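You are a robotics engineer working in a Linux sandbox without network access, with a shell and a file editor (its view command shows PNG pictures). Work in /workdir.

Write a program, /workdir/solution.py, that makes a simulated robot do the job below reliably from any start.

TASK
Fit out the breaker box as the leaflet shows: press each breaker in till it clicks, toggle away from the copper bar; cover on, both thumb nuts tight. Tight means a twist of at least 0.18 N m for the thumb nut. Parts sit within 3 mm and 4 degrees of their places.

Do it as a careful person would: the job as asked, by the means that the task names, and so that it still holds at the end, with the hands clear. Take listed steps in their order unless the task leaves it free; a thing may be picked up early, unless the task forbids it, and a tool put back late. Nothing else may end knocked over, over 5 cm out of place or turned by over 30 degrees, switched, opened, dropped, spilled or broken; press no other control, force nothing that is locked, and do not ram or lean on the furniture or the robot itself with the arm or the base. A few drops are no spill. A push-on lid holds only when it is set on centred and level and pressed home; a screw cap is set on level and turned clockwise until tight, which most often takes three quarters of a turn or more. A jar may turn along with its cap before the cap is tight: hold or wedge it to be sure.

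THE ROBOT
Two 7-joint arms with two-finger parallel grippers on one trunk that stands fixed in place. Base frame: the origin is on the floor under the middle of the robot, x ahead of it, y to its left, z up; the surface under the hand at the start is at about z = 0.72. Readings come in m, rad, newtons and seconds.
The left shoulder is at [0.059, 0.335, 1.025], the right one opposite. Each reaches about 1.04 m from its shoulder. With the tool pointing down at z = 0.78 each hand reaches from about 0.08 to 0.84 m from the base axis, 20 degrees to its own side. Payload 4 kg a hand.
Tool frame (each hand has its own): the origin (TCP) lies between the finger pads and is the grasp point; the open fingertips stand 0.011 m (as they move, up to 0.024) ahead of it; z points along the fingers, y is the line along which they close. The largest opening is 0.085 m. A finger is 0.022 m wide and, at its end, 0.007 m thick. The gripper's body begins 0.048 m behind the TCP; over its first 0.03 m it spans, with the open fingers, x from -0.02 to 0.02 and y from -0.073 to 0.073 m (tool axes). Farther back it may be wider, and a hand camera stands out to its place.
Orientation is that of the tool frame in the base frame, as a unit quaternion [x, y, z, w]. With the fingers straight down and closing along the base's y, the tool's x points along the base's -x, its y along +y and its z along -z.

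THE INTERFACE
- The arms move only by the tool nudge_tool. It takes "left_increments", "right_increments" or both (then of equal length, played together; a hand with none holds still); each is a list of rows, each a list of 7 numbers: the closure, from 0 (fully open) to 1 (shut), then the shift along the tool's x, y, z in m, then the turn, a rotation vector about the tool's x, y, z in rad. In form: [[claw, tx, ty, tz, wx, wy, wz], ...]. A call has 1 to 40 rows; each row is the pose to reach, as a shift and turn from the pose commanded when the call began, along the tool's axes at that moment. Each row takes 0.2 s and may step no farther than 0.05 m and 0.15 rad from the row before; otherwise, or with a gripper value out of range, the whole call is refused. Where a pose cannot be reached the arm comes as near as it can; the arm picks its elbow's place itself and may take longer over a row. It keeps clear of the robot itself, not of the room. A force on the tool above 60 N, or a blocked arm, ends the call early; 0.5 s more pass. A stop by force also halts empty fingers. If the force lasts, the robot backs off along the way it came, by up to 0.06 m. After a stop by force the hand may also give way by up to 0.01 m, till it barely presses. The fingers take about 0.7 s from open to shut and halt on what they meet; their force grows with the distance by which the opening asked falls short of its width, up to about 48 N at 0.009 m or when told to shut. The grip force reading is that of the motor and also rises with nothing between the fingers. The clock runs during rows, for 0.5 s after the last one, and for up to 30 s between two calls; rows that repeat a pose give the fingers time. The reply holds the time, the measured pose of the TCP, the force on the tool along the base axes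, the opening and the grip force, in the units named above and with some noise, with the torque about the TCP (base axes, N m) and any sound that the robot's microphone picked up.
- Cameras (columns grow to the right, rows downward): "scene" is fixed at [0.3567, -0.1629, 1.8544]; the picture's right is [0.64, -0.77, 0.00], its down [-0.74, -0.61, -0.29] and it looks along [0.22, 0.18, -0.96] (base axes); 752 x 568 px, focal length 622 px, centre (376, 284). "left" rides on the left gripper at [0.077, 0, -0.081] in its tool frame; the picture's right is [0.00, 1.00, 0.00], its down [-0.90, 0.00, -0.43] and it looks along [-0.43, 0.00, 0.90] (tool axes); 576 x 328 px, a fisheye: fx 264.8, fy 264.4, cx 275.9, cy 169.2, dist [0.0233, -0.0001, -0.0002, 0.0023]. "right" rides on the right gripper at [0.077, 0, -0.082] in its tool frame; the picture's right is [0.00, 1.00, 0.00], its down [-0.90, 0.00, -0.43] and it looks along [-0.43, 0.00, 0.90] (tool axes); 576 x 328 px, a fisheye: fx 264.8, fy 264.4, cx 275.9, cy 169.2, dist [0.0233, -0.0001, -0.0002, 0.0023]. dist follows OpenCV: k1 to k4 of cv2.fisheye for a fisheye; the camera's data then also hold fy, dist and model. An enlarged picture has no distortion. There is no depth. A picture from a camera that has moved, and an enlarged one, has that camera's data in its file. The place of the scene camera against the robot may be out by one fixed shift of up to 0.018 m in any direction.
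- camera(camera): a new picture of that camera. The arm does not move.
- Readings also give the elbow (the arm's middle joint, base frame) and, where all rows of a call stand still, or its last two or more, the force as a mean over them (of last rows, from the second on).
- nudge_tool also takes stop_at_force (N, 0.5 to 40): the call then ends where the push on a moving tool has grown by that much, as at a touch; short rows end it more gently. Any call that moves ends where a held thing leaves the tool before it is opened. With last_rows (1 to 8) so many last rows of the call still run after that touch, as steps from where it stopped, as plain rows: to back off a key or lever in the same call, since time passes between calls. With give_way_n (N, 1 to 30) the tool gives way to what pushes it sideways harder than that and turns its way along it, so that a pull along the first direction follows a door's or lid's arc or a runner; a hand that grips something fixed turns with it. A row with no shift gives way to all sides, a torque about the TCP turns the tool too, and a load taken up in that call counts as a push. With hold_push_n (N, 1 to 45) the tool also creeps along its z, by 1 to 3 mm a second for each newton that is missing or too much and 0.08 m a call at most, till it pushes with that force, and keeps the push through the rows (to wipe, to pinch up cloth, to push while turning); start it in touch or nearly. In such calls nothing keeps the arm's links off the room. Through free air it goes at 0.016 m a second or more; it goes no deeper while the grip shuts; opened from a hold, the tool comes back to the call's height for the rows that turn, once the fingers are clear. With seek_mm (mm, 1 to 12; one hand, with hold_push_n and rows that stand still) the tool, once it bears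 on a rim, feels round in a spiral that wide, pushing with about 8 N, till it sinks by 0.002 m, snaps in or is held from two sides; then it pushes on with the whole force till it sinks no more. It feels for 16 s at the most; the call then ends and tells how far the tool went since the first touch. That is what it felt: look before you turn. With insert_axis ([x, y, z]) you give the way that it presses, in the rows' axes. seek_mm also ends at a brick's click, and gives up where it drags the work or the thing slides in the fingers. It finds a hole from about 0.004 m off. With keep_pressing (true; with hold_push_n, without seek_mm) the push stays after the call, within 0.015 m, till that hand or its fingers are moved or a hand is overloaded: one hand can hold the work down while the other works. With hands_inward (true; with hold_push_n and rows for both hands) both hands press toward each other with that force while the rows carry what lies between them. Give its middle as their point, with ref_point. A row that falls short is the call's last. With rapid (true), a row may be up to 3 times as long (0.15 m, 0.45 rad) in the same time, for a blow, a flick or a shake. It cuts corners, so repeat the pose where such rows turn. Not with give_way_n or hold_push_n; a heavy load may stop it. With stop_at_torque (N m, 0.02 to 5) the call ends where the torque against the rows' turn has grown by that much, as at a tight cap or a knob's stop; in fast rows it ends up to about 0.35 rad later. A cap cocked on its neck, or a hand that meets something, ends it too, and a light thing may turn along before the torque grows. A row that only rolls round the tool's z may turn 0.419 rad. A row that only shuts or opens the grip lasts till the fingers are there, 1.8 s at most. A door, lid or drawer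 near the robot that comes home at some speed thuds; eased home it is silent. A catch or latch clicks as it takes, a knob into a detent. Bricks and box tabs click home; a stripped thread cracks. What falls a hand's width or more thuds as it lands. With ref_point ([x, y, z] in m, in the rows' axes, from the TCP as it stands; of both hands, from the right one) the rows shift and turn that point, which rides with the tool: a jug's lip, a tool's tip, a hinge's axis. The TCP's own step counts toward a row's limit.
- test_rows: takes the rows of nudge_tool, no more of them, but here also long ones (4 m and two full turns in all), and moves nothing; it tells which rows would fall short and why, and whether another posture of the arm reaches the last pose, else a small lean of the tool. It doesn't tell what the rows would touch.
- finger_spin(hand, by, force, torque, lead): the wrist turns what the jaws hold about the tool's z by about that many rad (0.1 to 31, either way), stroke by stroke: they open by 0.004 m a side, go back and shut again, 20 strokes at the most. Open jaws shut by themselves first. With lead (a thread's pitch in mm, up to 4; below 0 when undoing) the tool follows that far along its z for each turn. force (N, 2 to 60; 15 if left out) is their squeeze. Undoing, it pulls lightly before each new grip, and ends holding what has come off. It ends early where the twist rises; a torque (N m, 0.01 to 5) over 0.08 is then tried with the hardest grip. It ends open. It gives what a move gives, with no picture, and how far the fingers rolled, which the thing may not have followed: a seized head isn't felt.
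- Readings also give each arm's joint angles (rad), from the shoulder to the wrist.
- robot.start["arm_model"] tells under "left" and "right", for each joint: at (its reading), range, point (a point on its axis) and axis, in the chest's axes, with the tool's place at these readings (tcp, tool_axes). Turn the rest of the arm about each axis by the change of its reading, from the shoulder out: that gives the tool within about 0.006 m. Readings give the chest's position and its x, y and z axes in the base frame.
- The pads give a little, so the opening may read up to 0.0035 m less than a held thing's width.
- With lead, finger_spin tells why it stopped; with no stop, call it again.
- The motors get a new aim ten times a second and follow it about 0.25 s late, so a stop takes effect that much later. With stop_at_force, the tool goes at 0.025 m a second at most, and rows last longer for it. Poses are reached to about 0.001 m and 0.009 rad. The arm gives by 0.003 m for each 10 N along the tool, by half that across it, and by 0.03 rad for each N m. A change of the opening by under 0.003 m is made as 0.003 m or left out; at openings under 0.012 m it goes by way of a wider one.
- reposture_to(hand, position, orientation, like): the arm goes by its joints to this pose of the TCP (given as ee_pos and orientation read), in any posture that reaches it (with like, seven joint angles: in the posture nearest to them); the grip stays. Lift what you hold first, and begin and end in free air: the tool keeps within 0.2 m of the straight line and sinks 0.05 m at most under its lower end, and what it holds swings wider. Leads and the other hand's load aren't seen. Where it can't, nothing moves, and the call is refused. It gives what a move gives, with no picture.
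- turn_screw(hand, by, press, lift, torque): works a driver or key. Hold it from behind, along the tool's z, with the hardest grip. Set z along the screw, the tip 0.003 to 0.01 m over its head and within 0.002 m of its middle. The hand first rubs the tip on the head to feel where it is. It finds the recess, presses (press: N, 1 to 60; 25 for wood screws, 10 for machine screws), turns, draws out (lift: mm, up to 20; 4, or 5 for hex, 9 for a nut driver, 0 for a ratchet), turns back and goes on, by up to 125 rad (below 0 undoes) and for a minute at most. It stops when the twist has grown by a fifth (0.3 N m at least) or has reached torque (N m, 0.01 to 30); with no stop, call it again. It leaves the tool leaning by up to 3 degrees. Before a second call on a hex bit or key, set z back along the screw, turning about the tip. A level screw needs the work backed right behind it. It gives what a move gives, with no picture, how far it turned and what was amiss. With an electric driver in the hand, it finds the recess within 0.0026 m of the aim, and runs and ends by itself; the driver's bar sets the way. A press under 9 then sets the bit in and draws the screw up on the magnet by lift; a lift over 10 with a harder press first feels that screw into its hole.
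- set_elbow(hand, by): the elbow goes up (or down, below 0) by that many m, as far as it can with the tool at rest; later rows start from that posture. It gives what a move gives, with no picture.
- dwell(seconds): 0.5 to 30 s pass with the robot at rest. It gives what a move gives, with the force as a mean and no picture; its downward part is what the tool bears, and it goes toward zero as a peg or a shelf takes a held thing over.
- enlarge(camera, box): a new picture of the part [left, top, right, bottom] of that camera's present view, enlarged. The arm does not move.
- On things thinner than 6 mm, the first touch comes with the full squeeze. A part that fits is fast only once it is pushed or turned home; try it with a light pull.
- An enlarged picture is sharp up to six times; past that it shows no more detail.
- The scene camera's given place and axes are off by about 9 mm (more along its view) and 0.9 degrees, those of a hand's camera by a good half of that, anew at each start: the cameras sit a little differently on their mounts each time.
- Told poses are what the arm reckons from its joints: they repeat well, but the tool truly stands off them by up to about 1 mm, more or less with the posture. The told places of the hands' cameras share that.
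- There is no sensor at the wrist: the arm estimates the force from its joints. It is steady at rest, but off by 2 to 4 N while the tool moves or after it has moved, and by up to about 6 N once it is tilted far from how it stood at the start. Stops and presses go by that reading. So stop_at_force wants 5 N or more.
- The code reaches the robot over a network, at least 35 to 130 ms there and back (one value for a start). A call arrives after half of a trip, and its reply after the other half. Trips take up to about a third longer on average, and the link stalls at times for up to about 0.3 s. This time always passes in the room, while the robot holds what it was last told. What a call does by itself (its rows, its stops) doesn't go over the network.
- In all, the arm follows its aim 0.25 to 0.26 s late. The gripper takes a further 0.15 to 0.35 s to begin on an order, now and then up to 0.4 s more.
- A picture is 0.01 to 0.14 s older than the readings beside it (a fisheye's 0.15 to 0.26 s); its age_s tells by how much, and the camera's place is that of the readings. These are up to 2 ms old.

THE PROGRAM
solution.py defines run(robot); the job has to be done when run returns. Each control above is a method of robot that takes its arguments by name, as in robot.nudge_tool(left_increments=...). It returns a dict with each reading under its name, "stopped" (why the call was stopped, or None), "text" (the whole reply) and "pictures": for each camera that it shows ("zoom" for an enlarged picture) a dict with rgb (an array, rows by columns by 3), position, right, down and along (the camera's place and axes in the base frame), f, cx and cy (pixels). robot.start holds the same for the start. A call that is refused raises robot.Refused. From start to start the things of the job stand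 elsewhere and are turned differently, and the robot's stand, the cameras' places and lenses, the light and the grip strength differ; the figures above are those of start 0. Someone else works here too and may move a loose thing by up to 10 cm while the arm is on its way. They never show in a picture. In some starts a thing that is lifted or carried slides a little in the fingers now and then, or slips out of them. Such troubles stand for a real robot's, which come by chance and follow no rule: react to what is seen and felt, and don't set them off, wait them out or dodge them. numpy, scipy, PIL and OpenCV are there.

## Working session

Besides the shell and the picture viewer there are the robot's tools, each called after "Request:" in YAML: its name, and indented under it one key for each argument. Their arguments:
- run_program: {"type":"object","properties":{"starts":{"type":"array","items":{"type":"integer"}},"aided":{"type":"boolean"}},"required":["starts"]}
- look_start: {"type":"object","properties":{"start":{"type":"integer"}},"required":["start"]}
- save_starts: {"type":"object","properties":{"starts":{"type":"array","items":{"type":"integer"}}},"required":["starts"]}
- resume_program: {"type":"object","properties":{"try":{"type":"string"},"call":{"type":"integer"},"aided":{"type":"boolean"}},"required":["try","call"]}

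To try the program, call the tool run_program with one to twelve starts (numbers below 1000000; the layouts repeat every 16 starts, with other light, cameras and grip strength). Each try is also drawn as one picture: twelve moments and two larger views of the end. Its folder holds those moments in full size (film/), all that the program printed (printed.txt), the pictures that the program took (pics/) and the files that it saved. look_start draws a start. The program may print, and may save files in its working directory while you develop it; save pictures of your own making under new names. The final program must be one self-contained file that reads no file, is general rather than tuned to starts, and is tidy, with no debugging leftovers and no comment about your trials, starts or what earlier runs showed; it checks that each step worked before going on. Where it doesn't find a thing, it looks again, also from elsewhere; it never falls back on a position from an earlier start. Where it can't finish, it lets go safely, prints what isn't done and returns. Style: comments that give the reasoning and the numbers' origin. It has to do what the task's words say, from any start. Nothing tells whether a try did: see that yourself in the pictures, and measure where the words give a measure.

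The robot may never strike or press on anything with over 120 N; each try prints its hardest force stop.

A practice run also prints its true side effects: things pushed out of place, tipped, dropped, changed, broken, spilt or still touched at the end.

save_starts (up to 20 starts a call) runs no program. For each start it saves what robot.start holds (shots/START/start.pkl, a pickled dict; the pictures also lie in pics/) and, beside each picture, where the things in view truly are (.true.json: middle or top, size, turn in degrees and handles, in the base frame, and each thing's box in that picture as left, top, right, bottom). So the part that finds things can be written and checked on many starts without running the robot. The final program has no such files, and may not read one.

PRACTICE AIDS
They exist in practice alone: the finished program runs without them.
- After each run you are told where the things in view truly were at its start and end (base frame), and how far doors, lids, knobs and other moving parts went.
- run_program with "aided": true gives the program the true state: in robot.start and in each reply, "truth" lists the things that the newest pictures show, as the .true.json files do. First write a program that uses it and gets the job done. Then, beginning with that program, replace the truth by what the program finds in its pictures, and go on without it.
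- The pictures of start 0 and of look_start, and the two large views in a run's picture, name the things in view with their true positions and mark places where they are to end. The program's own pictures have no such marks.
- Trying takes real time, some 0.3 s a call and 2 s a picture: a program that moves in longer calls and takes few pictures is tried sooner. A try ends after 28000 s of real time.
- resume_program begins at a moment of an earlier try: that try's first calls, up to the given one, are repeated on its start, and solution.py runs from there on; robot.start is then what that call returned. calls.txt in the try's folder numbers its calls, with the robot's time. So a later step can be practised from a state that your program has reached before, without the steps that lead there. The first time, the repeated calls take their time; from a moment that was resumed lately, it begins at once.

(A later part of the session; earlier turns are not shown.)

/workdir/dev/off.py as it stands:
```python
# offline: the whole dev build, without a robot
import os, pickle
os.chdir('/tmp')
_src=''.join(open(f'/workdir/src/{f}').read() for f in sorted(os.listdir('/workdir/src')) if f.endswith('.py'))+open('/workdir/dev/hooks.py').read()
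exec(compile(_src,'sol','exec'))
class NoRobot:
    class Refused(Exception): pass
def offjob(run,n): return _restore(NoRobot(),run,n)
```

```bash
cd /workdir && ls && grep -n "def confirm" -A60 src/*.py | head -120
```

```text
build.sh
dev
pics
runs
shots
solution.py
src
start0
tools
src/p5_bench.py:327:    def confirm(self, thing, views):
src/p5_bench.py-328-        """Fits a thing anew, if it is still about where it was."""
src/p5_bench.py-329-        kind, others = thing.kind, self.screens(thing)
src/p5_bench.py-330-        views = best_views(views, thing, others)
src/p5_bench.py-331-        if not views:
src/p5_bench.py-332-            return False
src/p5_bench.py-333-        value, place = merit(kind, thing.pose, views, SLIGHT, FINE, others)
src/p5_bench.py-334-        # A nut looks much the same in many poses, so it is always held against the others.
src/p5_bench.py-335-        if value < 0.8 or kind is NUT_KIND:
src/p5_bench.py-336-            low = apply(thing.pose, thing.shape.corners)[:, 2].min()
src/p5_bench.py-337-            rivals = find(kind, views, thing.middle, [thing.shape.radius + 20 * MM] * 2, low, others)
src/p5_bench.py-338-            # On its head, a breaker's two ends differ only by the notch.
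src/p5_bench.py-339-            starts = [thing.pose, thing.pose @ turn(z=np.pi)][:1 + is_on_head(kind, thing.pose)]
src/p5_bench.py-340-            for rival_value, rival in ([merit(kind, start, views, ROUGH, (9, 6, 4, 2.5, 1.5, 1), others)
src/p5_bench.py-341-                                        for start in starts]
src/p5_bench.py-342-                                       + [merit(kind, rival.pose, views, SLIGHT, FINE, others) for rival in rivals]):
src/p5_bench.py-343-                if rival_value > value + 0.04:
src/p5_bench.py-344-                    value, place = rival_value, rival
src/p5_bench.py-345-        if value < SURE:
src/p5_bench.py-346-            return False
src/p5_bench.py-347-        if kind is NUT_KIND:
src/p5_bench.py-348-            place = right_way_up(place, views[0])
src/p5_bench.py-349-            value = merit(kind, place, views, SLIGHT, (1,), others)[0]
src/p5_bench.py-350-        # One view tells little of height and tilt. So what may lie flat on the table or on
src/p5_bench.py-351-        # the board is taken to do so, unless that fits worse. A nut is too small to tell 10 degrees.
src/p5_bench.py-352-        lean, allowance = (13, 0.15) if kind is NUT_KIND else (8, 0.04)
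src/p5_bench.py-353-        for rest in kind.rests:
src/p5_bench.py-354-            level = turn(*swing(place[:3, :3] @ rest[2, :3], (0, 0, 1)))
src/p5_bench.py-355-            if gap(level, np.eye(4))[1] < lean * DEG:
src/p5_bench.py-356-                flat = moved(place, to_vector(level), thing.shape.middle)
src/p5_bench.py-357-                low = apply(flat, thing.shape.corners)[:, 2].min()
src/p5_bench.py-358-                floor = min((self.table, self.table + 12 * MM), key=lambda z: abs(z - low))
src/p5_bench.py-359-                flat = shift(z=(floor - low) * (abs(floor - low) < 4.5 * MM)) @ flat
src/p5_bench.py-360-                flat_value, flat = merit(kind, flat, views, FLAT, (3, 2, 1.5, 1), others)
src/p5_bench.py-361-                place = flat if flat_value > value - allowance else place
src/p5_bench.py-362-        thing.pose = place
src/p5_bench.py-363-        return True
src/p5_bench.py-364-
src/p5_bench.py-365-    def check_box(self, views):
src/p5_bench.py-366-        """Fits the box anew where the views show enough of it. Tells whether its place is still known."""
src/p5_bench.py-367-        def shown(view, place):
src/p5_bench.py-368-            return len(view.visible_edges(box.shape, place, others))
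src/p5_bench.py-369-
src/p5_bench.py-370-        box, others = self.box, self.screens(self.box)
src/p5_bench.py-371-        views = sorted(views, key=lambda view: -shown(view, box.pose))[:3]
src/p5_bench.py-372-        if not views or shown(views[0], box.pose) < 60:
src/p5_bench.py-373-            return True
src/p5_bench.py-374-        place, support = fit(box.shape, box.pose, views, SHOVED, (4, 3, 2, 1.5, 1), others)
src/p5_bench.py-375-        if support < 0.55:                 # it has been shoved, by up to 10 cm and 30 degrees
src/p5_bench.py-376-            for x, y, yaw in sorted(product(range(-5, 6), range(-5, 6), range(-3, 4)), key=np.linalg.norm):
src/p5_bench.py-377-                guess = box.pose @ shift(x * 0.02, y * 0.02) @ turn(z=yaw * 10 * DEG)
src/p5_bench.py-378-                place, support = fit(box.shape, guess, views, SHOVED, (16, 10, 6, 3, 2, 1.5), others)
src/p5_bench.py-379-                if support > 0.7 and shown(views[0], place) >= 60:
src/p5_bench.py-380-                    break
src/p5_bench.py-381-            else:
src/p5_bench.py-382-                return False
src/p5_bench.py-383-        # The rim's two edges lie 2.7 mm apart, and a fit may take the one for the other.
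src/p5_bench.py-384-        for x, y in ((2.7, 0), (-2.7, 0), (0, 2.7), (0, -2.7)):
src/p5_bench.py-385-            other = fit(box.shape, place @ shift(x * MM, y * MM), views, SHOVED, (1.5, 1, 1), others)
src/p5_bench.py-386-            place, support = max((place, support), other, key=lambda pair: pair[1])
src/p5_bench.py-387-        box.pose = levelled(place)
```

```bash
cd /workdir && cat build.sh && wc -l src/*.py && cat dev/cases.py | head -80 && df -h /workdir | tail -1
```

```text
#!/bin/bash
# build.sh dev|final [extra files]
cd /workdir
cat src/p0_head.py src/p1_shapes.py src/p2_vision.py src/p2b_find.py src/p3_arm.py src/p4_plan.py src/p5_bench.py src/p6_job.py > solution.py
if [ "$1" = dev ]; then shift; cat dev/hooks.py "$@" </dev/null >> solution.py; fi
python3 -m py_compile solution.py && wc -l solution.py; rm -rf __pycache__
    94 src/p0_head.py
   212 src/p1_shapes.py
   219 src/p2_vision.py
   311 src/p2b_find.py
   168 src/p3_arm.py
   230 src/p4_plan.py
   388 src/p5_bench.py
   580 src/p6_job.py
  2202 total
# offline: the near search after each drop in the stress runs
exec(open('/workdir/dev/off.py').read())
_lib=open('/workdir/dev/lib.py').read(); exec(_lib[_lib.index('np.set_print'):])
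def cases(runs):
    for run in runs:
        S=pickle.load(open(f'/workdir/runs/{run}/snaps.pkl','rb')); L=logs(run)
        for line in open(f'/workdir/runs/{run}/log.txt'):
            if 'SNAP' in line and 'dropped' in line:
                n=int(line.split()[2]); idx=[i for i,e in enumerate(L) if e['n']>n][:3]
                idx=[i for i in idx if L[i]['who'][-2]=='look_at' and L[i]['who'][-3]!='sweep']
                yield run,n,offjob(run,n),idx,L
/dev/vda        252G  9.0G   73G  12% /
```

```bash
cd /workdir && cat src/p0_head.py src/p1_shapes.py
```

```text
"""Fit out the breaker box: seven breakers, the cover and two thumb nuts.

Every thing is a small solid model whose edges are fitted to the hand cameras' pictures.
A breaker has to go in upright, held by its nose, as its neighbours leave no room at its
sides. One that lies is therefore first stood up on the bare table and then taken again.

Poses are 4 x 4 matrices in the base frame. Lengths are in m, those of the models in mm.
"""
from contextlib import suppress
from functools import cached_property, lru_cache, partial
from itertools import islice, product

import cv2
import numpy as np
from scipy.spatial import ConvexHull
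from scipy.spatial.transform import Rotation

MM = 0.001
DEG = np.pi / 180


class Trouble(Exception):
    """A step did not work. The text says what was seen or felt, and where is the place to look."""

    def __init__(self, text, where=None):
        super().__init__(text)
        self.where = where


# ---------------------------------------------------------------------------- poses

def pose(position=(0, 0, 0), rotation=None):
    result = np.eye(4)
    result[:3, 3] = position
    if rotation is not None:
        result[:3, :3] = rotation
    return result


def shift(x=0.0, y=0.0, z=0.0):
    return pose((x, y, z))


def turn(x=0.0, y=0.0, z=0.0):
    return pose(rotation=Rotation.from_rotvec([x, y, z]).as_matrix())


def from_vector(vector):
    """The pose of a shift (three numbers) and a rotation vector (three more)."""
    return pose(vector[:3], Rotation.from_rotvec(vector[3:6]).as_matrix())


def to_vector(transform):
    return np.r_[transform[:3, 3], Rotation.from_matrix(transform[:3, :3]).as_rotvec()]


def inverse(transform):
    return np.linalg.inv(transform)


def apply(transform, points):
    return np.asarray(points) @ transform[:3, :3].T + transform[:3, 3]


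def gap(a, b):
    """Distance and angle between two poses."""
    vector = to_vector(inverse(a) @ b)
    return np.linalg.norm(vector[:3]), np.linalg.norm(vector[3:])


def within(a, b, distance, angle):
    return np.all(np.less(gap(a, b), (distance, angle)))


def heading(transform):
    """Direction of a pose's x axis, seen from above."""
    return np.arctan2(transform[1, 0], transform[0, 0])


def levelled(transform):
    return pose(transform[:3, 3]) @ turn(z=heading(transform))


def unit(vectors):
    return vectors / np.maximum(np.linalg.norm(vectors, axis=-1, keepdims=True), 1e-12)


def swing(a, b):
    """Rotation vector of the shortest turn from direction a to direction b."""
    axis = np.cross(a, b)
    return unit(axis) * np.arctan2(np.linalg.norm(axis), np.dot(a, b))


FINGERS_DOWN = turn(y=np.pi)


# ---------------------------------------------------------------------------- shapes

def block(x, y, z):
    return np.array(list(product(x, y, z)), float)


def circle(radius, z, x=0.0, y=0.0, count=16):
    angles = np.arange(count + 1) * 2 * np.pi / count
    return np.c_[x + radius * np.cos(angles), y + radius * np.sin(angles), np.full(count + 1, z)]


def cylinder(radius, z, x=0.0, y=0.0, count=16):
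    return np.vstack([circle(radius, level, x, y, count) for level in z])


def chamfered(x, y, z, size):
    """A block whose upper and upright edges are cut off."""
    inner_x, inner_y, wall = (x[0] + size, x[1] - size), (y[0] + size, y[1] - size), (z[0], z[1] - size)
    return np.vstack([block(x, inner_y, wall), block(inner_x, y, wall), block(inner_x, inner_y, z)])


def mirrored(parts, axis):
    """The parts, and their mirror images across one axis."""
    flip = np.where(np.arange(3) == axis, -1, 1)
    return [np.array(part, float) * sign for part in parts for sign in (1, flip)]


def steps_along(a, b, spacing):
    count = max(1, round(np.linalg.norm(b - a) / spacing))
    return a + (np.arange(count)[:, None] + 0.5) / count * (b - a)


class Shape:
    """A thing as convex solids, each given by its corners in mm.

    Its edges are sampled for the fit to a picture: those of the solids, but for the
    `plain` ones that show none to rely on, and the further `lines`.
    """

    def __init__(self, solids=(), plain=(), lines=(), spacing=4.0):
        hulls = [ConvexHull(np.array(corners) * MM) for corners in (*solids, *plain)]
        faces = [np.unique(hull.equations.round(7), axis=0) for hull in hulls]
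        self.planes = np.vstack(faces)
        self.firsts = np.cumsum([0] + [len(f) for f in faces[:-1]])
        self.corners = np.vstack([hull.points[hull.vertices] for hull in hulls])
        self.bounds = np.array([self.corners.min(axis=0), self.corners.max(axis=0)])
        self.middle = self.bounds.mean(axis=0)
        self.radius = np.linalg.norm(self.corners - self.middle, axis=1).max()
        self.hulls, self.spacing = hulls, spacing * MM
        samples = [np.empty((0, 12))]
        for index, hull in enumerate(hulls):
            for a, b, first, second in self.edges_of(hull):
                points = steps_along(a, b, spacing * MM)
                # Where an edge touches another solid, it is a seam or lies in a dark corner.
                free = np.delete(self.depths(points), index, axis=1).min(axis=1, initial=1) > 0.6 * MM
                if index < len(solids):
                    samples += [np.r_[p, unit(b - a), first, second] for p in points[free]]
        for line in lines:
            line = np.array(line) * MM
            for a, b in zip(line, line[1:]):
                samples += [np.r_[p, unit(b - a), np.zeros(6)] for p in steps_along(a, b, spacing * MM)]
        self.points, self.tangents, *self.normals = np.split(np.vstack(samples), 4, axis=1)

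    @cached_property
    def skin(self):
        """Points all over the surface, the corners among them."""
        points = []
        for hull in self.hulls:
            for a, b, c in hull.points[hull.simplices]:
                count = int(np.linalg.norm([a - b, b - c, c - a], axis=1).max() / self.spacing) + 1
                i, j = np.array(np.triu_indices(count + 1))[:, :, None] / count
                points.append(a + j * (b - a) + i * (c - b))
        points = np.vstack(points)
        firsts = np.unique(np.rint(points / self.spacing), axis=0, return_index=True)[1]
        return np.vstack([points[firsts], self.corners])

    @staticmethod
    def edges_of(hull):
        for face, neighbours in enumerate(hull.neighbors):
            for corner, other in enumerate(neighbours):
                first, second = hull.equations[[face, other], :3]
                if face < other and first @ second < 0.9999:
                    yield *hull.points[np.delete(hull.simplices[face], corner)], first, second

    def depths(self, points):
        """How far each point lies outside each solid, at least."""
        return np.maximum.reduceat(points @ self.planes[:, :3].T + self.planes[:, 3], self.firsts, axis=1)

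    def hides(self, eye, points, margin=-0.3 * MM):
        """Whether the solids, grown by the margin, lie between the eye and each point."""
        height = self.planes[:, :3] @ eye + self.planes[:, 3] - margin
        rate = (points - eye) @ self.planes[:, :3].T
        crossing = -height / np.where(np.abs(rate) < 1e-12, 1e-12, rate)
        enter = np.maximum.reduceat(np.where(rate < 0, crossing, 0), self.firsts, axis=1)
        leave = np.minimum.reduceat(np.where(rate < 0, 1, np.minimum(crossing, 1)), self.firsts, axis=1)
        return np.any(enter < leave, axis=1)


# The sizes below were measured in the hand cameras' pictures and with the fingers.
PITCH = 25.4                               # of the slots
BOX_TOP = 65.6
STUD_X, STUD_TOP = 130.0, 77.0
SEAT = 12.8                                # a breaker's base over the box's, once clicked in
SHOULDER, NOSE_TOP = 50.2, 65.3


def breaker_solids(slots):
    """Body, foot, nose and toggle.

    x across its thickness, y toward the notch for the copper bar, z up from its base.
    """
    def sides(inset):
        return inset - slots * PITCH / 2, slots * PITCH / 2 - inset

    return [block(sides(0.6), (-37, 37), (9.1, SHOULDER)),
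            np.vstack([block(sides(1.5), (-37, 21.1), (1.4, 9.1)), block(sides(2.9), (-35.8, 21.1), (0,))]),
            np.vstack([block(sides(1.1), (-20, 20), (SHOULDER, 63.9)), block(sides(1.1), (-18.6, 18.6), (NOSE_TOP,))]),
            chamfered(sides(5.4), (-15, -5), (NOSE_TOP, 74.4), 1.5)]


def breaker_shape(slots, test_button):
    """A breaker with its rivets, and either a test button or a label and terminal screws."""
    solids = breaker_solids(slots)
    lines = mirrored([circle(2.2, slots * PITCH / 2, y, z, 6)[:, [2, 0, 1]] for y, z in ((28, 42.6), (-27.8, 18))], 0)
    if test_button:
        solids.append(chamfered((-5.9, 5.9), (10, 17), (NOSE_TOP, 68.4), 1))
    else:
        lines.append([(x, y, NOSE_TOP) for x, y in ((-9, -3), (9, -3), (9, 8), (-9, 8), (-9, -3))])
        lines += [circle(4.5, SHOULDER + 0.3, (k + 0.5 - slots / 2) * PITCH, -29, 8) for k in range(slots)]
    return Shape(solids, lines=lines, spacing=3.5)


def slot_seat(before, slots):
    """Where a breaker sits in the box, with so many of the eight slots taken to its left."""
    return np.array([(before + slots / 2 - 4) * PITCH, 0.0, SEAT])


# The cover has the same axes as the box; z up from its underside.
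PLATE, HANDLE_Y, HANDLE_TOP = 2.5, 52.0, 27.0
COVER_SOLIDS = (mirrored([block((-153, 153), (21, 83), (0, PLATE)),
                          chamfered((-30, 30), (HANDLE_Y - 6, HANDLE_Y + 6), (PLATE, HANDLE_TOP), 3)], 1)
                + mirrored([block((103, 153), (-21, 21), (0, PLATE))], 0))
COVER = Shape(COVER_SOLIDS, lines=mirrored([circle(4.5, PLATE, STUD_X, count=12)], 0), spacing=6)

# The nut's z runs along its thread, up from the hub's end. It takes six turns of 1 mm.
HUB, NUT_TOP, THREAD = 5.0, 17.0, 6.0
NUT_SOLIDS = [cylinder(13.7, (HUB, NUT_TOP), count=24), cylinder(9, (0, HUB))]
NUT = Shape(NUT_SOLIDS, lines=[circle(5, 0, count=10), circle(3.35, NUT_TOP, count=10)], spacing=3)
# The hole is countersunk at the hub's end, where the thread starts, and plain at the other.
COUNTERSINK, BORE = (Shape(plain=NUT_SOLIDS, lines=[rim], spacing=1.5) for rim in (circle(5, 0), circle(3.35, NUT_TOP)))
NUT_SEAT = BOX_TOP + PLATE


def box_shape(widths=(), covered=False, nuts=()):
    """The box with breakers of these widths in it, perhaps the cover, and nuts on these sides.

    x along the slots from left to right, y toward the copper bar, z up from its base.
    The cover has 1.5 mm of play on the studs, so its edges tell nothing of the box.
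    """
    taken = sum(widths)
    breakers = [solid + slot_seat(sum(widths[:k]), slots)
                for k, slots in enumerate(widths) for solid in breaker_solids(slots)]
    bar = [block(((taken - 4) * PITCH - 0.2, 101.8), (23.3, 35.9), (SEAT, 19.8))] if taken < 8 else []
    return Shape(mirrored([block((-149.9, 149.9), (77.2, 79.9), (0, BOX_TOP))], 1)
                 + mirrored([block((147.2, 149.9), (-79.9, 79.9), (0, BOX_TOP)),
                             block((116, 147.2), (-13.6, 13.6), (63.3, 65.3))], 0) + bar + breakers,
                 plain=mirrored([block((-104, 104), (38, 43.5), (0, 26))], 1)
                 + mirrored([cylinder(3, (65, STUD_TOP), STUD_X, count=8)], 0)
                 + [block((-150, 150), (-80, 80), (0, 2)), block((-104, 104), (-38, 38), (0, SEAT))]
                 + [solid + (0, 0, BOX_TOP) for solid in COVER_SOLIDS if covered]
                 + [cylinder(14, (NUT_SEAT, NUT_SEAT + THREAD + NUT_TOP), side * STUD_X) for side in nuts],
                 spacing=5)


BOX = box_shape()
UNDER_TABS = Shape(plain=mirrored([block((114, 150), (-15.6, 15.6), (0, BOX_TOP))], 0))     # with 2 mm to spare


def fingertip(opening):
    """How far the tips stand ahead of the TCP: each finger swings on a link of 57.15 mm."""
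    return (np.sqrt(57.15 ** 2 - (opening / MM / 2 - 5.44) ** 2) - 32.4) * MM


@lru_cache(maxsize=None)
def gripper_shape(millimetres):
    """The fingers at an opening, and the palm, in the tool frame."""
    y, tip = millimetres / 2, fingertip(millimetres * MM) / MM
    finger = [block((-11, 11), (y, y + 7.5), (tip - 37.5, tip)),
              block((-7.5, 7.5), (y + 7.5, y + 12.5), (tip - 44, tip - 6)),
              np.vstack([block((-19.5, 19.5), (y + 2, y + 28), (tip - 44,)),
                         block((-19.5, 19.5), (5, 67), (-92, -76))])]
    return Shape(plain=mirrored(finger, 1) + [block((-20, 20), (-41, 41), (-100, -48))], spacing=7)


# What lies behind the palm: its housing, the camera with its bracket, and the wrist.
WRIST = Shape(plain=[cylinder(38, (-100, -140), count=12), block((-54, -28), (-15, 15), (-118, -82)),
                     block((60, 105), (-20, 20), (-120, -75)), block((0, 86), (-50, 50), (-165, -134)),
                     cylinder(55, (-140, -360), count=12)], spacing=18)

# The open pads' outlines as the hand's own camera sees them.
PADS = Shape(plain=[block((-20, 20), (-41, 41), (-100, -60))], spacing=1, lines=mirrored(
    [[(-11, 42.6, -24), (-11, 42.6, 3)], [(-4, 42.6, 10.9), (4, 42.6, 10.9)],
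     [(9.5, 43.5, 9.4), (9.5, 48.5, 9.4)], [(11, 49.05, 0), (11, 49.05, 5)]], 1))

# The board that the kit lies on, and the leaflet that leans behind it, each from the table up.
BOARD = Shape([block((-480, 480), (-160, 160), (0, 12))], spacing=12)
LEAFLET = Shape([[(x, y, z) for x in (-210, 210) for y, z in ((0, 0), (135, 265), (190, 0))]], spacing=12)
# In the board's frame: the table top, and the stud wall that its far right corner is cut out for.
TABLE_TOP = block((-620, 590), (-460, 360), (0,)) * MM
WALL = Shape(plain=[block((460, 900), (170, 500), (0, 900))], spacing=100)
```

```bash
cd /workdir && cat src/p2b_find.py
```

```text
# ---------------------------------------------------------------------------- finding things

def ramp(value, low, high):
    return np.clip((value - low) / (high - low), 0, 1)


def tint(name, rgb):
    """How well white-balanced pixels go with a colour, from 0 to 1.

    The bounds lie midway between what the pictures show of it and of the things around it.
    """
    r, g, b = np.moveaxis(rgb, -1, 0)
    wood = ramp((r - b) / (r + b + 20), 0.06, 0.12)
    brass = ramp((g - b) / (g + b + 20), 0.18, 0.26) * (r > 0.95 * g)
    return {"wood": lambda: wood,
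            "grey": lambda: 1 - wood,
            "black": lambda: np.maximum((1 - wood) * ramp(g, 165, 125), ramp(g, 75, 55)),
            "dark": lambda: (1 - wood) * ramp(g, 110, 70),
            "white": lambda: (1 - wood) * ramp(g, 65, 100),
            "blue": lambda: ramp((b - r) / (b + 20), 0.17, 0.3),
            "green": lambda: ramp((g - np.maximum(r, b)) / (g + 20), 0.06, 0.14),
            "red": lambda: ramp((r - g - 1.5 * np.abs(g - b)) / (r + 20), 0.12, 0.25),
            "copper": lambda: ramp((r - g) / (r + 20), 0.22, 0.32),
            "brass": lambda: brass,
            "no brass": lambda: 1 - brass}[name]()


def lattice(x, y, z):
    return block(x, y, z) * MM


class Kind:
    """What the things of one sort look like and how they may lie.

    paints: (colour, points that show it, weight); the first one is looked for first.
    rests: the ways it may lie, as turns; leans: the ways it may also have fallen.
    yaws, grain: how many headings to guess, and how far apart.
    tries: how many of the guesses at one spot to fit.
    """

    def __init__(self, name, shape, paints, rests, leans, yaws, grain, tries=12):
        self.name, self.shape, self.paints = name, shape, paints
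        self.yaws, self.grain, self.tries = yaws, grain, tries
        self.rests, self.leans = ([shift(z=-apply(way, shape.corners)[:, 2].min()) @ way for way in ways]
                                  for ways in (rests, leans))


ON_SIDES = [turn(y=np.pi / 2), turn(y=-np.pi / 2)]
ON_ENDS = [turn(x=np.pi / 2), turn(x=-np.pi / 2)]
ON_HEAD = [turn(x=angle * DEG) for angle in (134, -141, -162)]     # on two of toggle, nose and shoulder
ANY_WAY_UP = [turn(*swing(unit(up), (0, 0, 1))) if up[:2].any() else turn(x=np.pi * (up[2] < 0))
              for up in block(*[(-1, -0.4, 0, 0.4, 1)] * 3) if np.abs(up).max() == 1]


def breaker_kind(name, slots, body, toggle):
    sides = np.array([-1, 1]) * (slots * PITCH / 2 - 4)
    inside = np.vstack([lattice(sides, (-33, -11, 11, 33), (13, 29, 46)),
                        lattice(sides, (-32, -8, 16), (4,)), lattice(sides, (-16, 14), (58,))])
    paints = [(toggle, lattice(sides - np.sign(sides) * 3.5, (-12, -8), (72,)), 1), (body, inside, 3)]
    kind = Kind(name, breaker_shape(slots, body == "white"), paints,
                [np.eye(4), *ON_SIDES, *ON_ENDS], ANY_WAY_UP, 24, 4 * MM)
    kind.slots = slots
    # On its head it hides the toggle. It is then known by its case, most of all by the base.
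    paints = [(body, lattice(sides, (-32, -16, 0, 16), (1,)), 2), (body, inside, 1)]
    kind.on_head = Kind(name, kind.shape, paints, ON_HEAD, [], 24, 4 * MM, tries=20)
    return kind


DOUBLE = breaker_kind("double breaker", 2, "black", "green")
GROUND_FAULT = breaker_kind("ground-fault breaker", 1, "white", "red")
SINGLE = breaker_kind("single breaker", 1, "black", "blue")
# From left to right, as the leaflet shows.
ROW = [DOUBLE, GROUND_FAULT, SINGLE, SINGLE, GROUND_FAULT, SINGLE, SINGLE]

NUT_KIND = Kind("thumb nut", NUT, [("brass", circle(9, 11.5, count=8)[1:] * MM, 2),
                                   ("no brass", lattice((-15, 15), (-15, 15), (-4, 26)), 1)],
                [turn(y=-angle * DEG) for angle in (0, 90, 180, 55)],
                [turn(y=-angle * DEG) for angle in range(0, 181, 18)], 12, 4 * MM, tries=26)
COVER_KIND = Kind("cover", COVER, [
    ("dark", lattice((-22, 0, 22), (HANDLE_Y,), (20,)), 1),
    ("dark", lattice((-22, 0, 22), (-HANDLE_Y,), (20,)), 1),
    ("white", lattice((-145, -105, -65, 65, 105, 145), (-75, -30, 30, 75), (PLATE,)), 3),
    ("wood", lattice((-80, -40, 0, 40, 80), (0,), (PLATE,)), 1)], [np.eye(4)],
    [turn(x * DEG, y * DEG) for x, y in ((0, 13), (0, 24), (22, 0), (33, 0), (45, 0), (15, 13), (-15, 13))], 72, 8 * MM)
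BOX_KIND = Kind("box", BOX, [
    ("copper", lattice(np.arange(-96, 97, 24), (29.5,), (20,)), 2),
    ("dark", lattice(np.arange(-96, 97, 48), (-25, 5), (SEAT,)), 1),
    ("grey", lattice((-143, -70, 0, 70, 143), (-73, 73), (BOX_TOP,)), 1)], [np.eye(4)], [], 72, 8 * MM)

# The parts in the order in which they go in, and their poses in the box.
KIT = [*ROW, COVER_KIND, NUT_KIND, NUT_KIND]
SEATS = [*(shift(*slot_seat(sum(kind.slots for kind in ROW[:k]), ROW[k].slots) * MM) for k in range(len(ROW))),
         shift(z=BOX_TOP * MM), *(shift(side * STUD_X * MM, 0, NUT_SEAT * MM) for side in (-1, 1))]


class Thing:
    def __init__(self, kind, place, shape=None):
        self.kind, self.pose = kind, place
        self.shape = shape or kind.shape

    @property
    def middle(self):
        return apply(self.pose, self.shape.middle)


def colour_at(views, colour, points, others=()):
    """The colour's match at the points in each view, and whether that view shows them."""
    flat = points.reshape(-1, 3)
    values, seen = np.zeros((2, len(views), len(flat)), np.float32)
    for k, view in enumerate(views):
        if colour not in view.tints:
            view.tints[colour] = tint(colour, view.rgb * view.hand.balance)
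        column, row = np.clip(np.rint(view.project(flat)).astype(int), 0, view.size - 1).T
        seen[k] = view.unblocked[row, column] & (view.shows(flat, others) if others else True)
        values[k] = view.tints[colour][row, column] * seen[k]
    shape = (len(views), *points.shape[:-1])
    return values.reshape(shape), seen.reshape(shape)


def likeness(kind, places, views, others=()):
    """How well the colours in the views go with a thing at each of the poses, from 0 to 1."""
    total = 0
    for colour, points, weight in kind.paints:
        world = points @ places[:, :3, :3].transpose(0, 2, 1) + places[:, None, :3, 3]
        values, seen = colour_at(views, colour, world, others)
        total += weight * values.sum(axis=(0, 2)) / np.maximum(seen.sum(axis=(0, 2)), len(points) / 2)
    return total / sum(weight for *_, weight in kind.paints)


def spread(centre, extent, grain, level):
    """A level grid of points within the extent of the centre."""
    axes = [np.arange(c - e, c + e, grain) for c, e in zip(centre, extent)]
    return np.stack(np.meshgrid(*axes, [level]), axis=-1).reshape(-1, 3)


def peaks(grid, votes, least, radius):
    """The middles of the clusters of points with at least so many votes, the strongest first."""
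    grid, votes = grid[votes > least], votes[votes > least]
    while len(grid):
        distances = np.linalg.norm(grid - grid[votes.argmax()], axis=1)
        yield grid[(distances < 0.8 * radius) & (votes > votes.max() - 0.4)].mean(axis=0)
        grid, votes = grid[distances > radius], votes[distances > radius]


def guesses(kind, views, centre, extent, level, others, rests):
    """Poses within the extent of the centre that the colours allow, the likeliest first."""
    colour, points, _ = kind.paints[0]
    found, scores = [np.empty((0, 4, 4))], [[]]
    for rest in rests:
        # The mark is the first paint's uppermost part, which the thing itself is least apt to hide.
        marks = apply(rest, points)
        mark = marks[marks[:, 2] > marks[:, 2].max() - 5 * MM].mean(axis=0)
        grid = spread(centre, extent, kind.grain, level + mark[2])
        grid = grid[colour_at(views, colour, grid)[0].max(axis=0) > 0.5]
        values, seen = colour_at(views, colour, grid, others)
        # Even so, it may show in no more than a quarter of the views.
        grid = grid[values.sum(axis=0) > 0.24 * np.maximum(seen.sum(axis=0), 1)]
        if len(grid) == 0:
            continue
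        round_from_above = kind.shape is NUT and abs(rest[2, 2]) > 0.99
        for yaw in np.linspace(0, 2 * np.pi, 1 if round_from_above else kind.yaws, endpoint=False):
            places = np.tile(turn(z=yaw) @ shift(*-mark) @ rest, (len(grid), 1, 1))
            places[:, :3, 3] += grid
            found.append(places)
            scores.append(likeness(kind, places, views))
    scores = np.concatenate(scores)
    order = np.argsort(-scores)
    return np.vstack(found)[order[scores[order] > 0.55]]


def tumbled_guesses(kind, views, centre, extent, table, things, others, known):
    """Poses in which a thing may have come to lie on other things, the likeliest first.

    Two views have to agree on where its mark is. It is turned every way about that, and
    has to touch what lies under it, give or take the 10 mm that a guess may be off.
    known: the poses of its like, whose marks are not to be taken for its own.
    """
    colour, points, _ = kind.paints[0]
    mark = points.mean(axis=0)
    ground = spread(centre, extent, kind.grain, table)
    # The seated breakers' toggles are 0.1 m over the table.
    layers = (ground + (0, 0, height) for height in np.arange(kind.grain, 0.1 + 1.3 * kind.shape.radius, kind.grain))
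    grid = np.vstack([layer[colour_at(views, colour, layer)[0].sum(axis=0) > 1.2] for layer in layers])
    values, seen = colour_at(views, colour, grid, others)
    for k, view in enumerate(views):       # the leaflet's pictures show the parts too
        seen[k] *= view.shows(view.behind(grid, table), [thing for thing in things if thing.shape is LEAFLET])
    for (k, view), place in product(enumerate(views), known):
        eye = view.camera[:3, 3]
        miss = np.linalg.norm(np.cross(unit(grid - eye), apply(place, mark) - eye), axis=1)
        seen[k] *= miss > np.linalg.norm(points[0] - mark) + 6 * MM
    turns = np.array([turn(z=yaw) @ pose(rotation=lean[:3, :3]) @ shift(*-mark)
                      for yaw in np.linspace(0, 2 * np.pi, kind.yaws, endpoint=False) for lean in kind.leans])
    found, skin, middle = [np.empty((0, 4, 4))], kind.shape.skin[::5], kind.shape.middle
    core = middle + (skin - middle) * np.maximum(1 - 20 * MM / np.ptp(kind.shape.bounds, axis=0), 0)
    for spot in islice(peaks(grid, np.sum((values - 0.2) * seen, axis=0), 0.9, 25 * MM), 8):
        places, terrain = shift(*spot) @ turns, Terrain(things, table, spot[2] + 5 * MM)
        places = places[terrain.headroom(places, core)[0] > -2 * MM]
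        places = places[terrain.headroom(places, skin)[0] < 8 * MM]
        scores = likeness(kind, places, views)
        found.append(places[np.argsort(-scores)[:np.sum(scores > 0.5)]])
    return np.vstack(found)


def stray_spots(colour, views, centre, extent, table, others):
    """Where a patch of 20 mm shows a colour, as high up as a standing breaker's top, against the bare table."""
    grid = spread(centre, extent, 7 * MM, table + 62 * MM)
    values, seen = colour_at(views, colour, grid[:, None] + lattice((-7, 0, 7), (-7, 0, 7), (0,)))
    for k, view in enumerate(views):
        ground = view.behind(grid, table)
        on_table = np.all(np.abs(ground[:, :2] - centre) < extent - 20 * MM, axis=1)
        seen[k] *= (on_table & view.shows(ground, others))[:, None]
    return islice(peaks(grid, np.sum((values - 0.3) * seen, axis=0).mean(axis=1), 0.4, 50 * MM), 6)


# How far a guess may be off. What lies over the board's edge leans by up to 20 degrees.
ROUGH = [8 * MM] * 3 + [15 * DEG] * 3
ROUGH_LEVEL = [15 * MM, 15 * MM, 6 * MM, 0.1 * DEG, 0.1 * DEG, 10 * DEG]
SURE = 0.6                                 # true fits rate 0.7 to 1, false ones under 0.5


def is_on_head(kind, place):
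    return kind in ROW and bool(place[2, 2] < -0.5)


def merit(kind, place, views, leeway, reaches, others):
    """Fits a pose, and rates it by its edges.

    The colours only have to go along, as a thing hides up to a third of its own paints,
    and a white breaker's sides mirror the wood.
    """
    place, support = fit(kind.shape, place, views, leeway, reaches, others)
    if is_on_head(kind, place):
        kind = kind.on_head
    enough = 0.45 if kind.shape is GROUND_FAULT.shape else 0.65
    colours = ramp(likeness(kind, place[None], views, others)[0], 0.2, enough)
    if kind is NUT_KIND:                   # brass may glare white, and nothing else has its shape
        colours = max(colours, ramp(support, 0.8, 0.9))
    return support * colours, place


def right_way_up(nut, view):
    """A nut's pose, turned over about its disc if a close view shows that face of it."""
    over, sight = shift(z=(HUB + NUT_TOP) * MM) @ turn(x=np.pi), view.camera[:3, 3] - nut[:3, 3]
    facing = nut[:3, 2] @ unit(sight)
    plain = nut if facing > 0 else nut @ over
    bore, sink = (fit(rim, place, [view], [0.3 * MM] * 3 + [0.1 * DEG] * 3, (1, 1))[1]
                  for rim, place in ((BORE, plain), (COUNTERSINK, plain @ over)))
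    if abs(facing) < 0.5 or view.focal[0] * MM / np.linalg.norm(sight) < 2 or max(bore, sink) < 0.6:
        return nut
    # The bore's edge shows from both sides, the countersink's rates 0.5 at most on the wrong one.
    return plain if bore > sink + 0.25 else plain @ over


def best_views(views, thing, others):
    """The three nearest views that show a third of a thing, or else the last one."""
    points = apply(thing.pose, thing.shape.skin[::20])
    return sorted((view for view in views if view.shows(points, others).mean() > 0.33),
                  key=lambda view: np.linalg.norm(view.camera[:3, 3] - thing.middle))[:3] or views[-1:]


def find(kind, views, centre, extent, level, others=()):
    """The things of a kind that the views show at rest near the centre, at about a level."""
    places = guesses(kind, views, centre[:2], extent, level, others, kind.rests)
    return sift(kind, places, views, others, 1, kind.tries)


def sift(kind, places, views, others, most, patience, jostles=0):
    """The things that the views show at about some of these poses, the surest first.

    most: how many there can be; five more spots than that are tried, with so many poses each.
    jostles: how often the best fits are tried anew from close by, as clutter may have misled them.
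    """
    leeway, chance = ROUGH_LEVEL if kind is BOX_KIND else ROUGH, np.random.default_rng(0)
    mark, results, kept = kind.paints[0][1].mean(axis=0), [], []
    for _ in range(most + 5):
        if len(places) == 0:
            break
        # Take the guesses round the best one's mark, and of those each way of lying once.
        marks = places[:, :3, :3] @ mark + places[:, :3, 3]
        near = np.linalg.norm((marks - marks[0])[:, :2], axis=1) < 16 * MM
        group, places, tries = places[near], places[~near], []
        while len(group) and len(tries) < patience:
            tries.append(group[0])
            group = group[np.sum(group[:, :3, :3] * group[0, :3, :3], axis=(1, 2)) < 1 + 2 * np.cos(20 * DEG)]
        useful = best_views(views, Thing(kind, tries[0]), others)
        coarse = (22, 14) * (kind is COVER_KIND) + (9, 6, 4, 2.5)      # a few degrees are much at its ends
        rated = [merit(kind, place, useful, leeway, coarse, others) for place in tries]
        rated = [merit(kind, place, useful, leeway, (4, 3, 2, 1.5, 1.5), others)
                 for _, place in sorted(rated, key=lambda pair: -pair[0])[:4 + jostles]]
        for left in range(jostles, 0, -1):
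            rated.sort(key=lambda pair: -pair[0])
            for k, (value, place) in enumerate(rated[:left + 2]):
                guess = moved(place, chance.normal(0, [2.5 * MM] * 3 + [6 * DEG] * 3), mark)
                rated[k] = max(rated[k], merit(kind, guess, useful, leeway, (6, 4, 3, 2, 1.5, 1.5), others),
                               key=lambda pair: pair[0])
        results += [(value, Thing(kind, place)) for value, place in rated if value > SURE]
        kept = []
        for value, thing in sorted(results, key=lambda pair: -pair[0]):
            if not any(overlap(thing, other) for other in (*kept, *others)):
                kept.append(thing)
        if jostles and len(kept) >= most:  # such a search is slow, so it ends as soon as it can
            break
    return kept


def overlap(a, b):
    """Whether two things would take up the same room."""
    inner = a.shape.middle + 0.6 * (a.shape.skin - a.shape.middle)
    return np.mean(b.shape.depths(apply(inverse(b.pose) @ a.pose, inner)).min(axis=1) < 0) > 0.05
```

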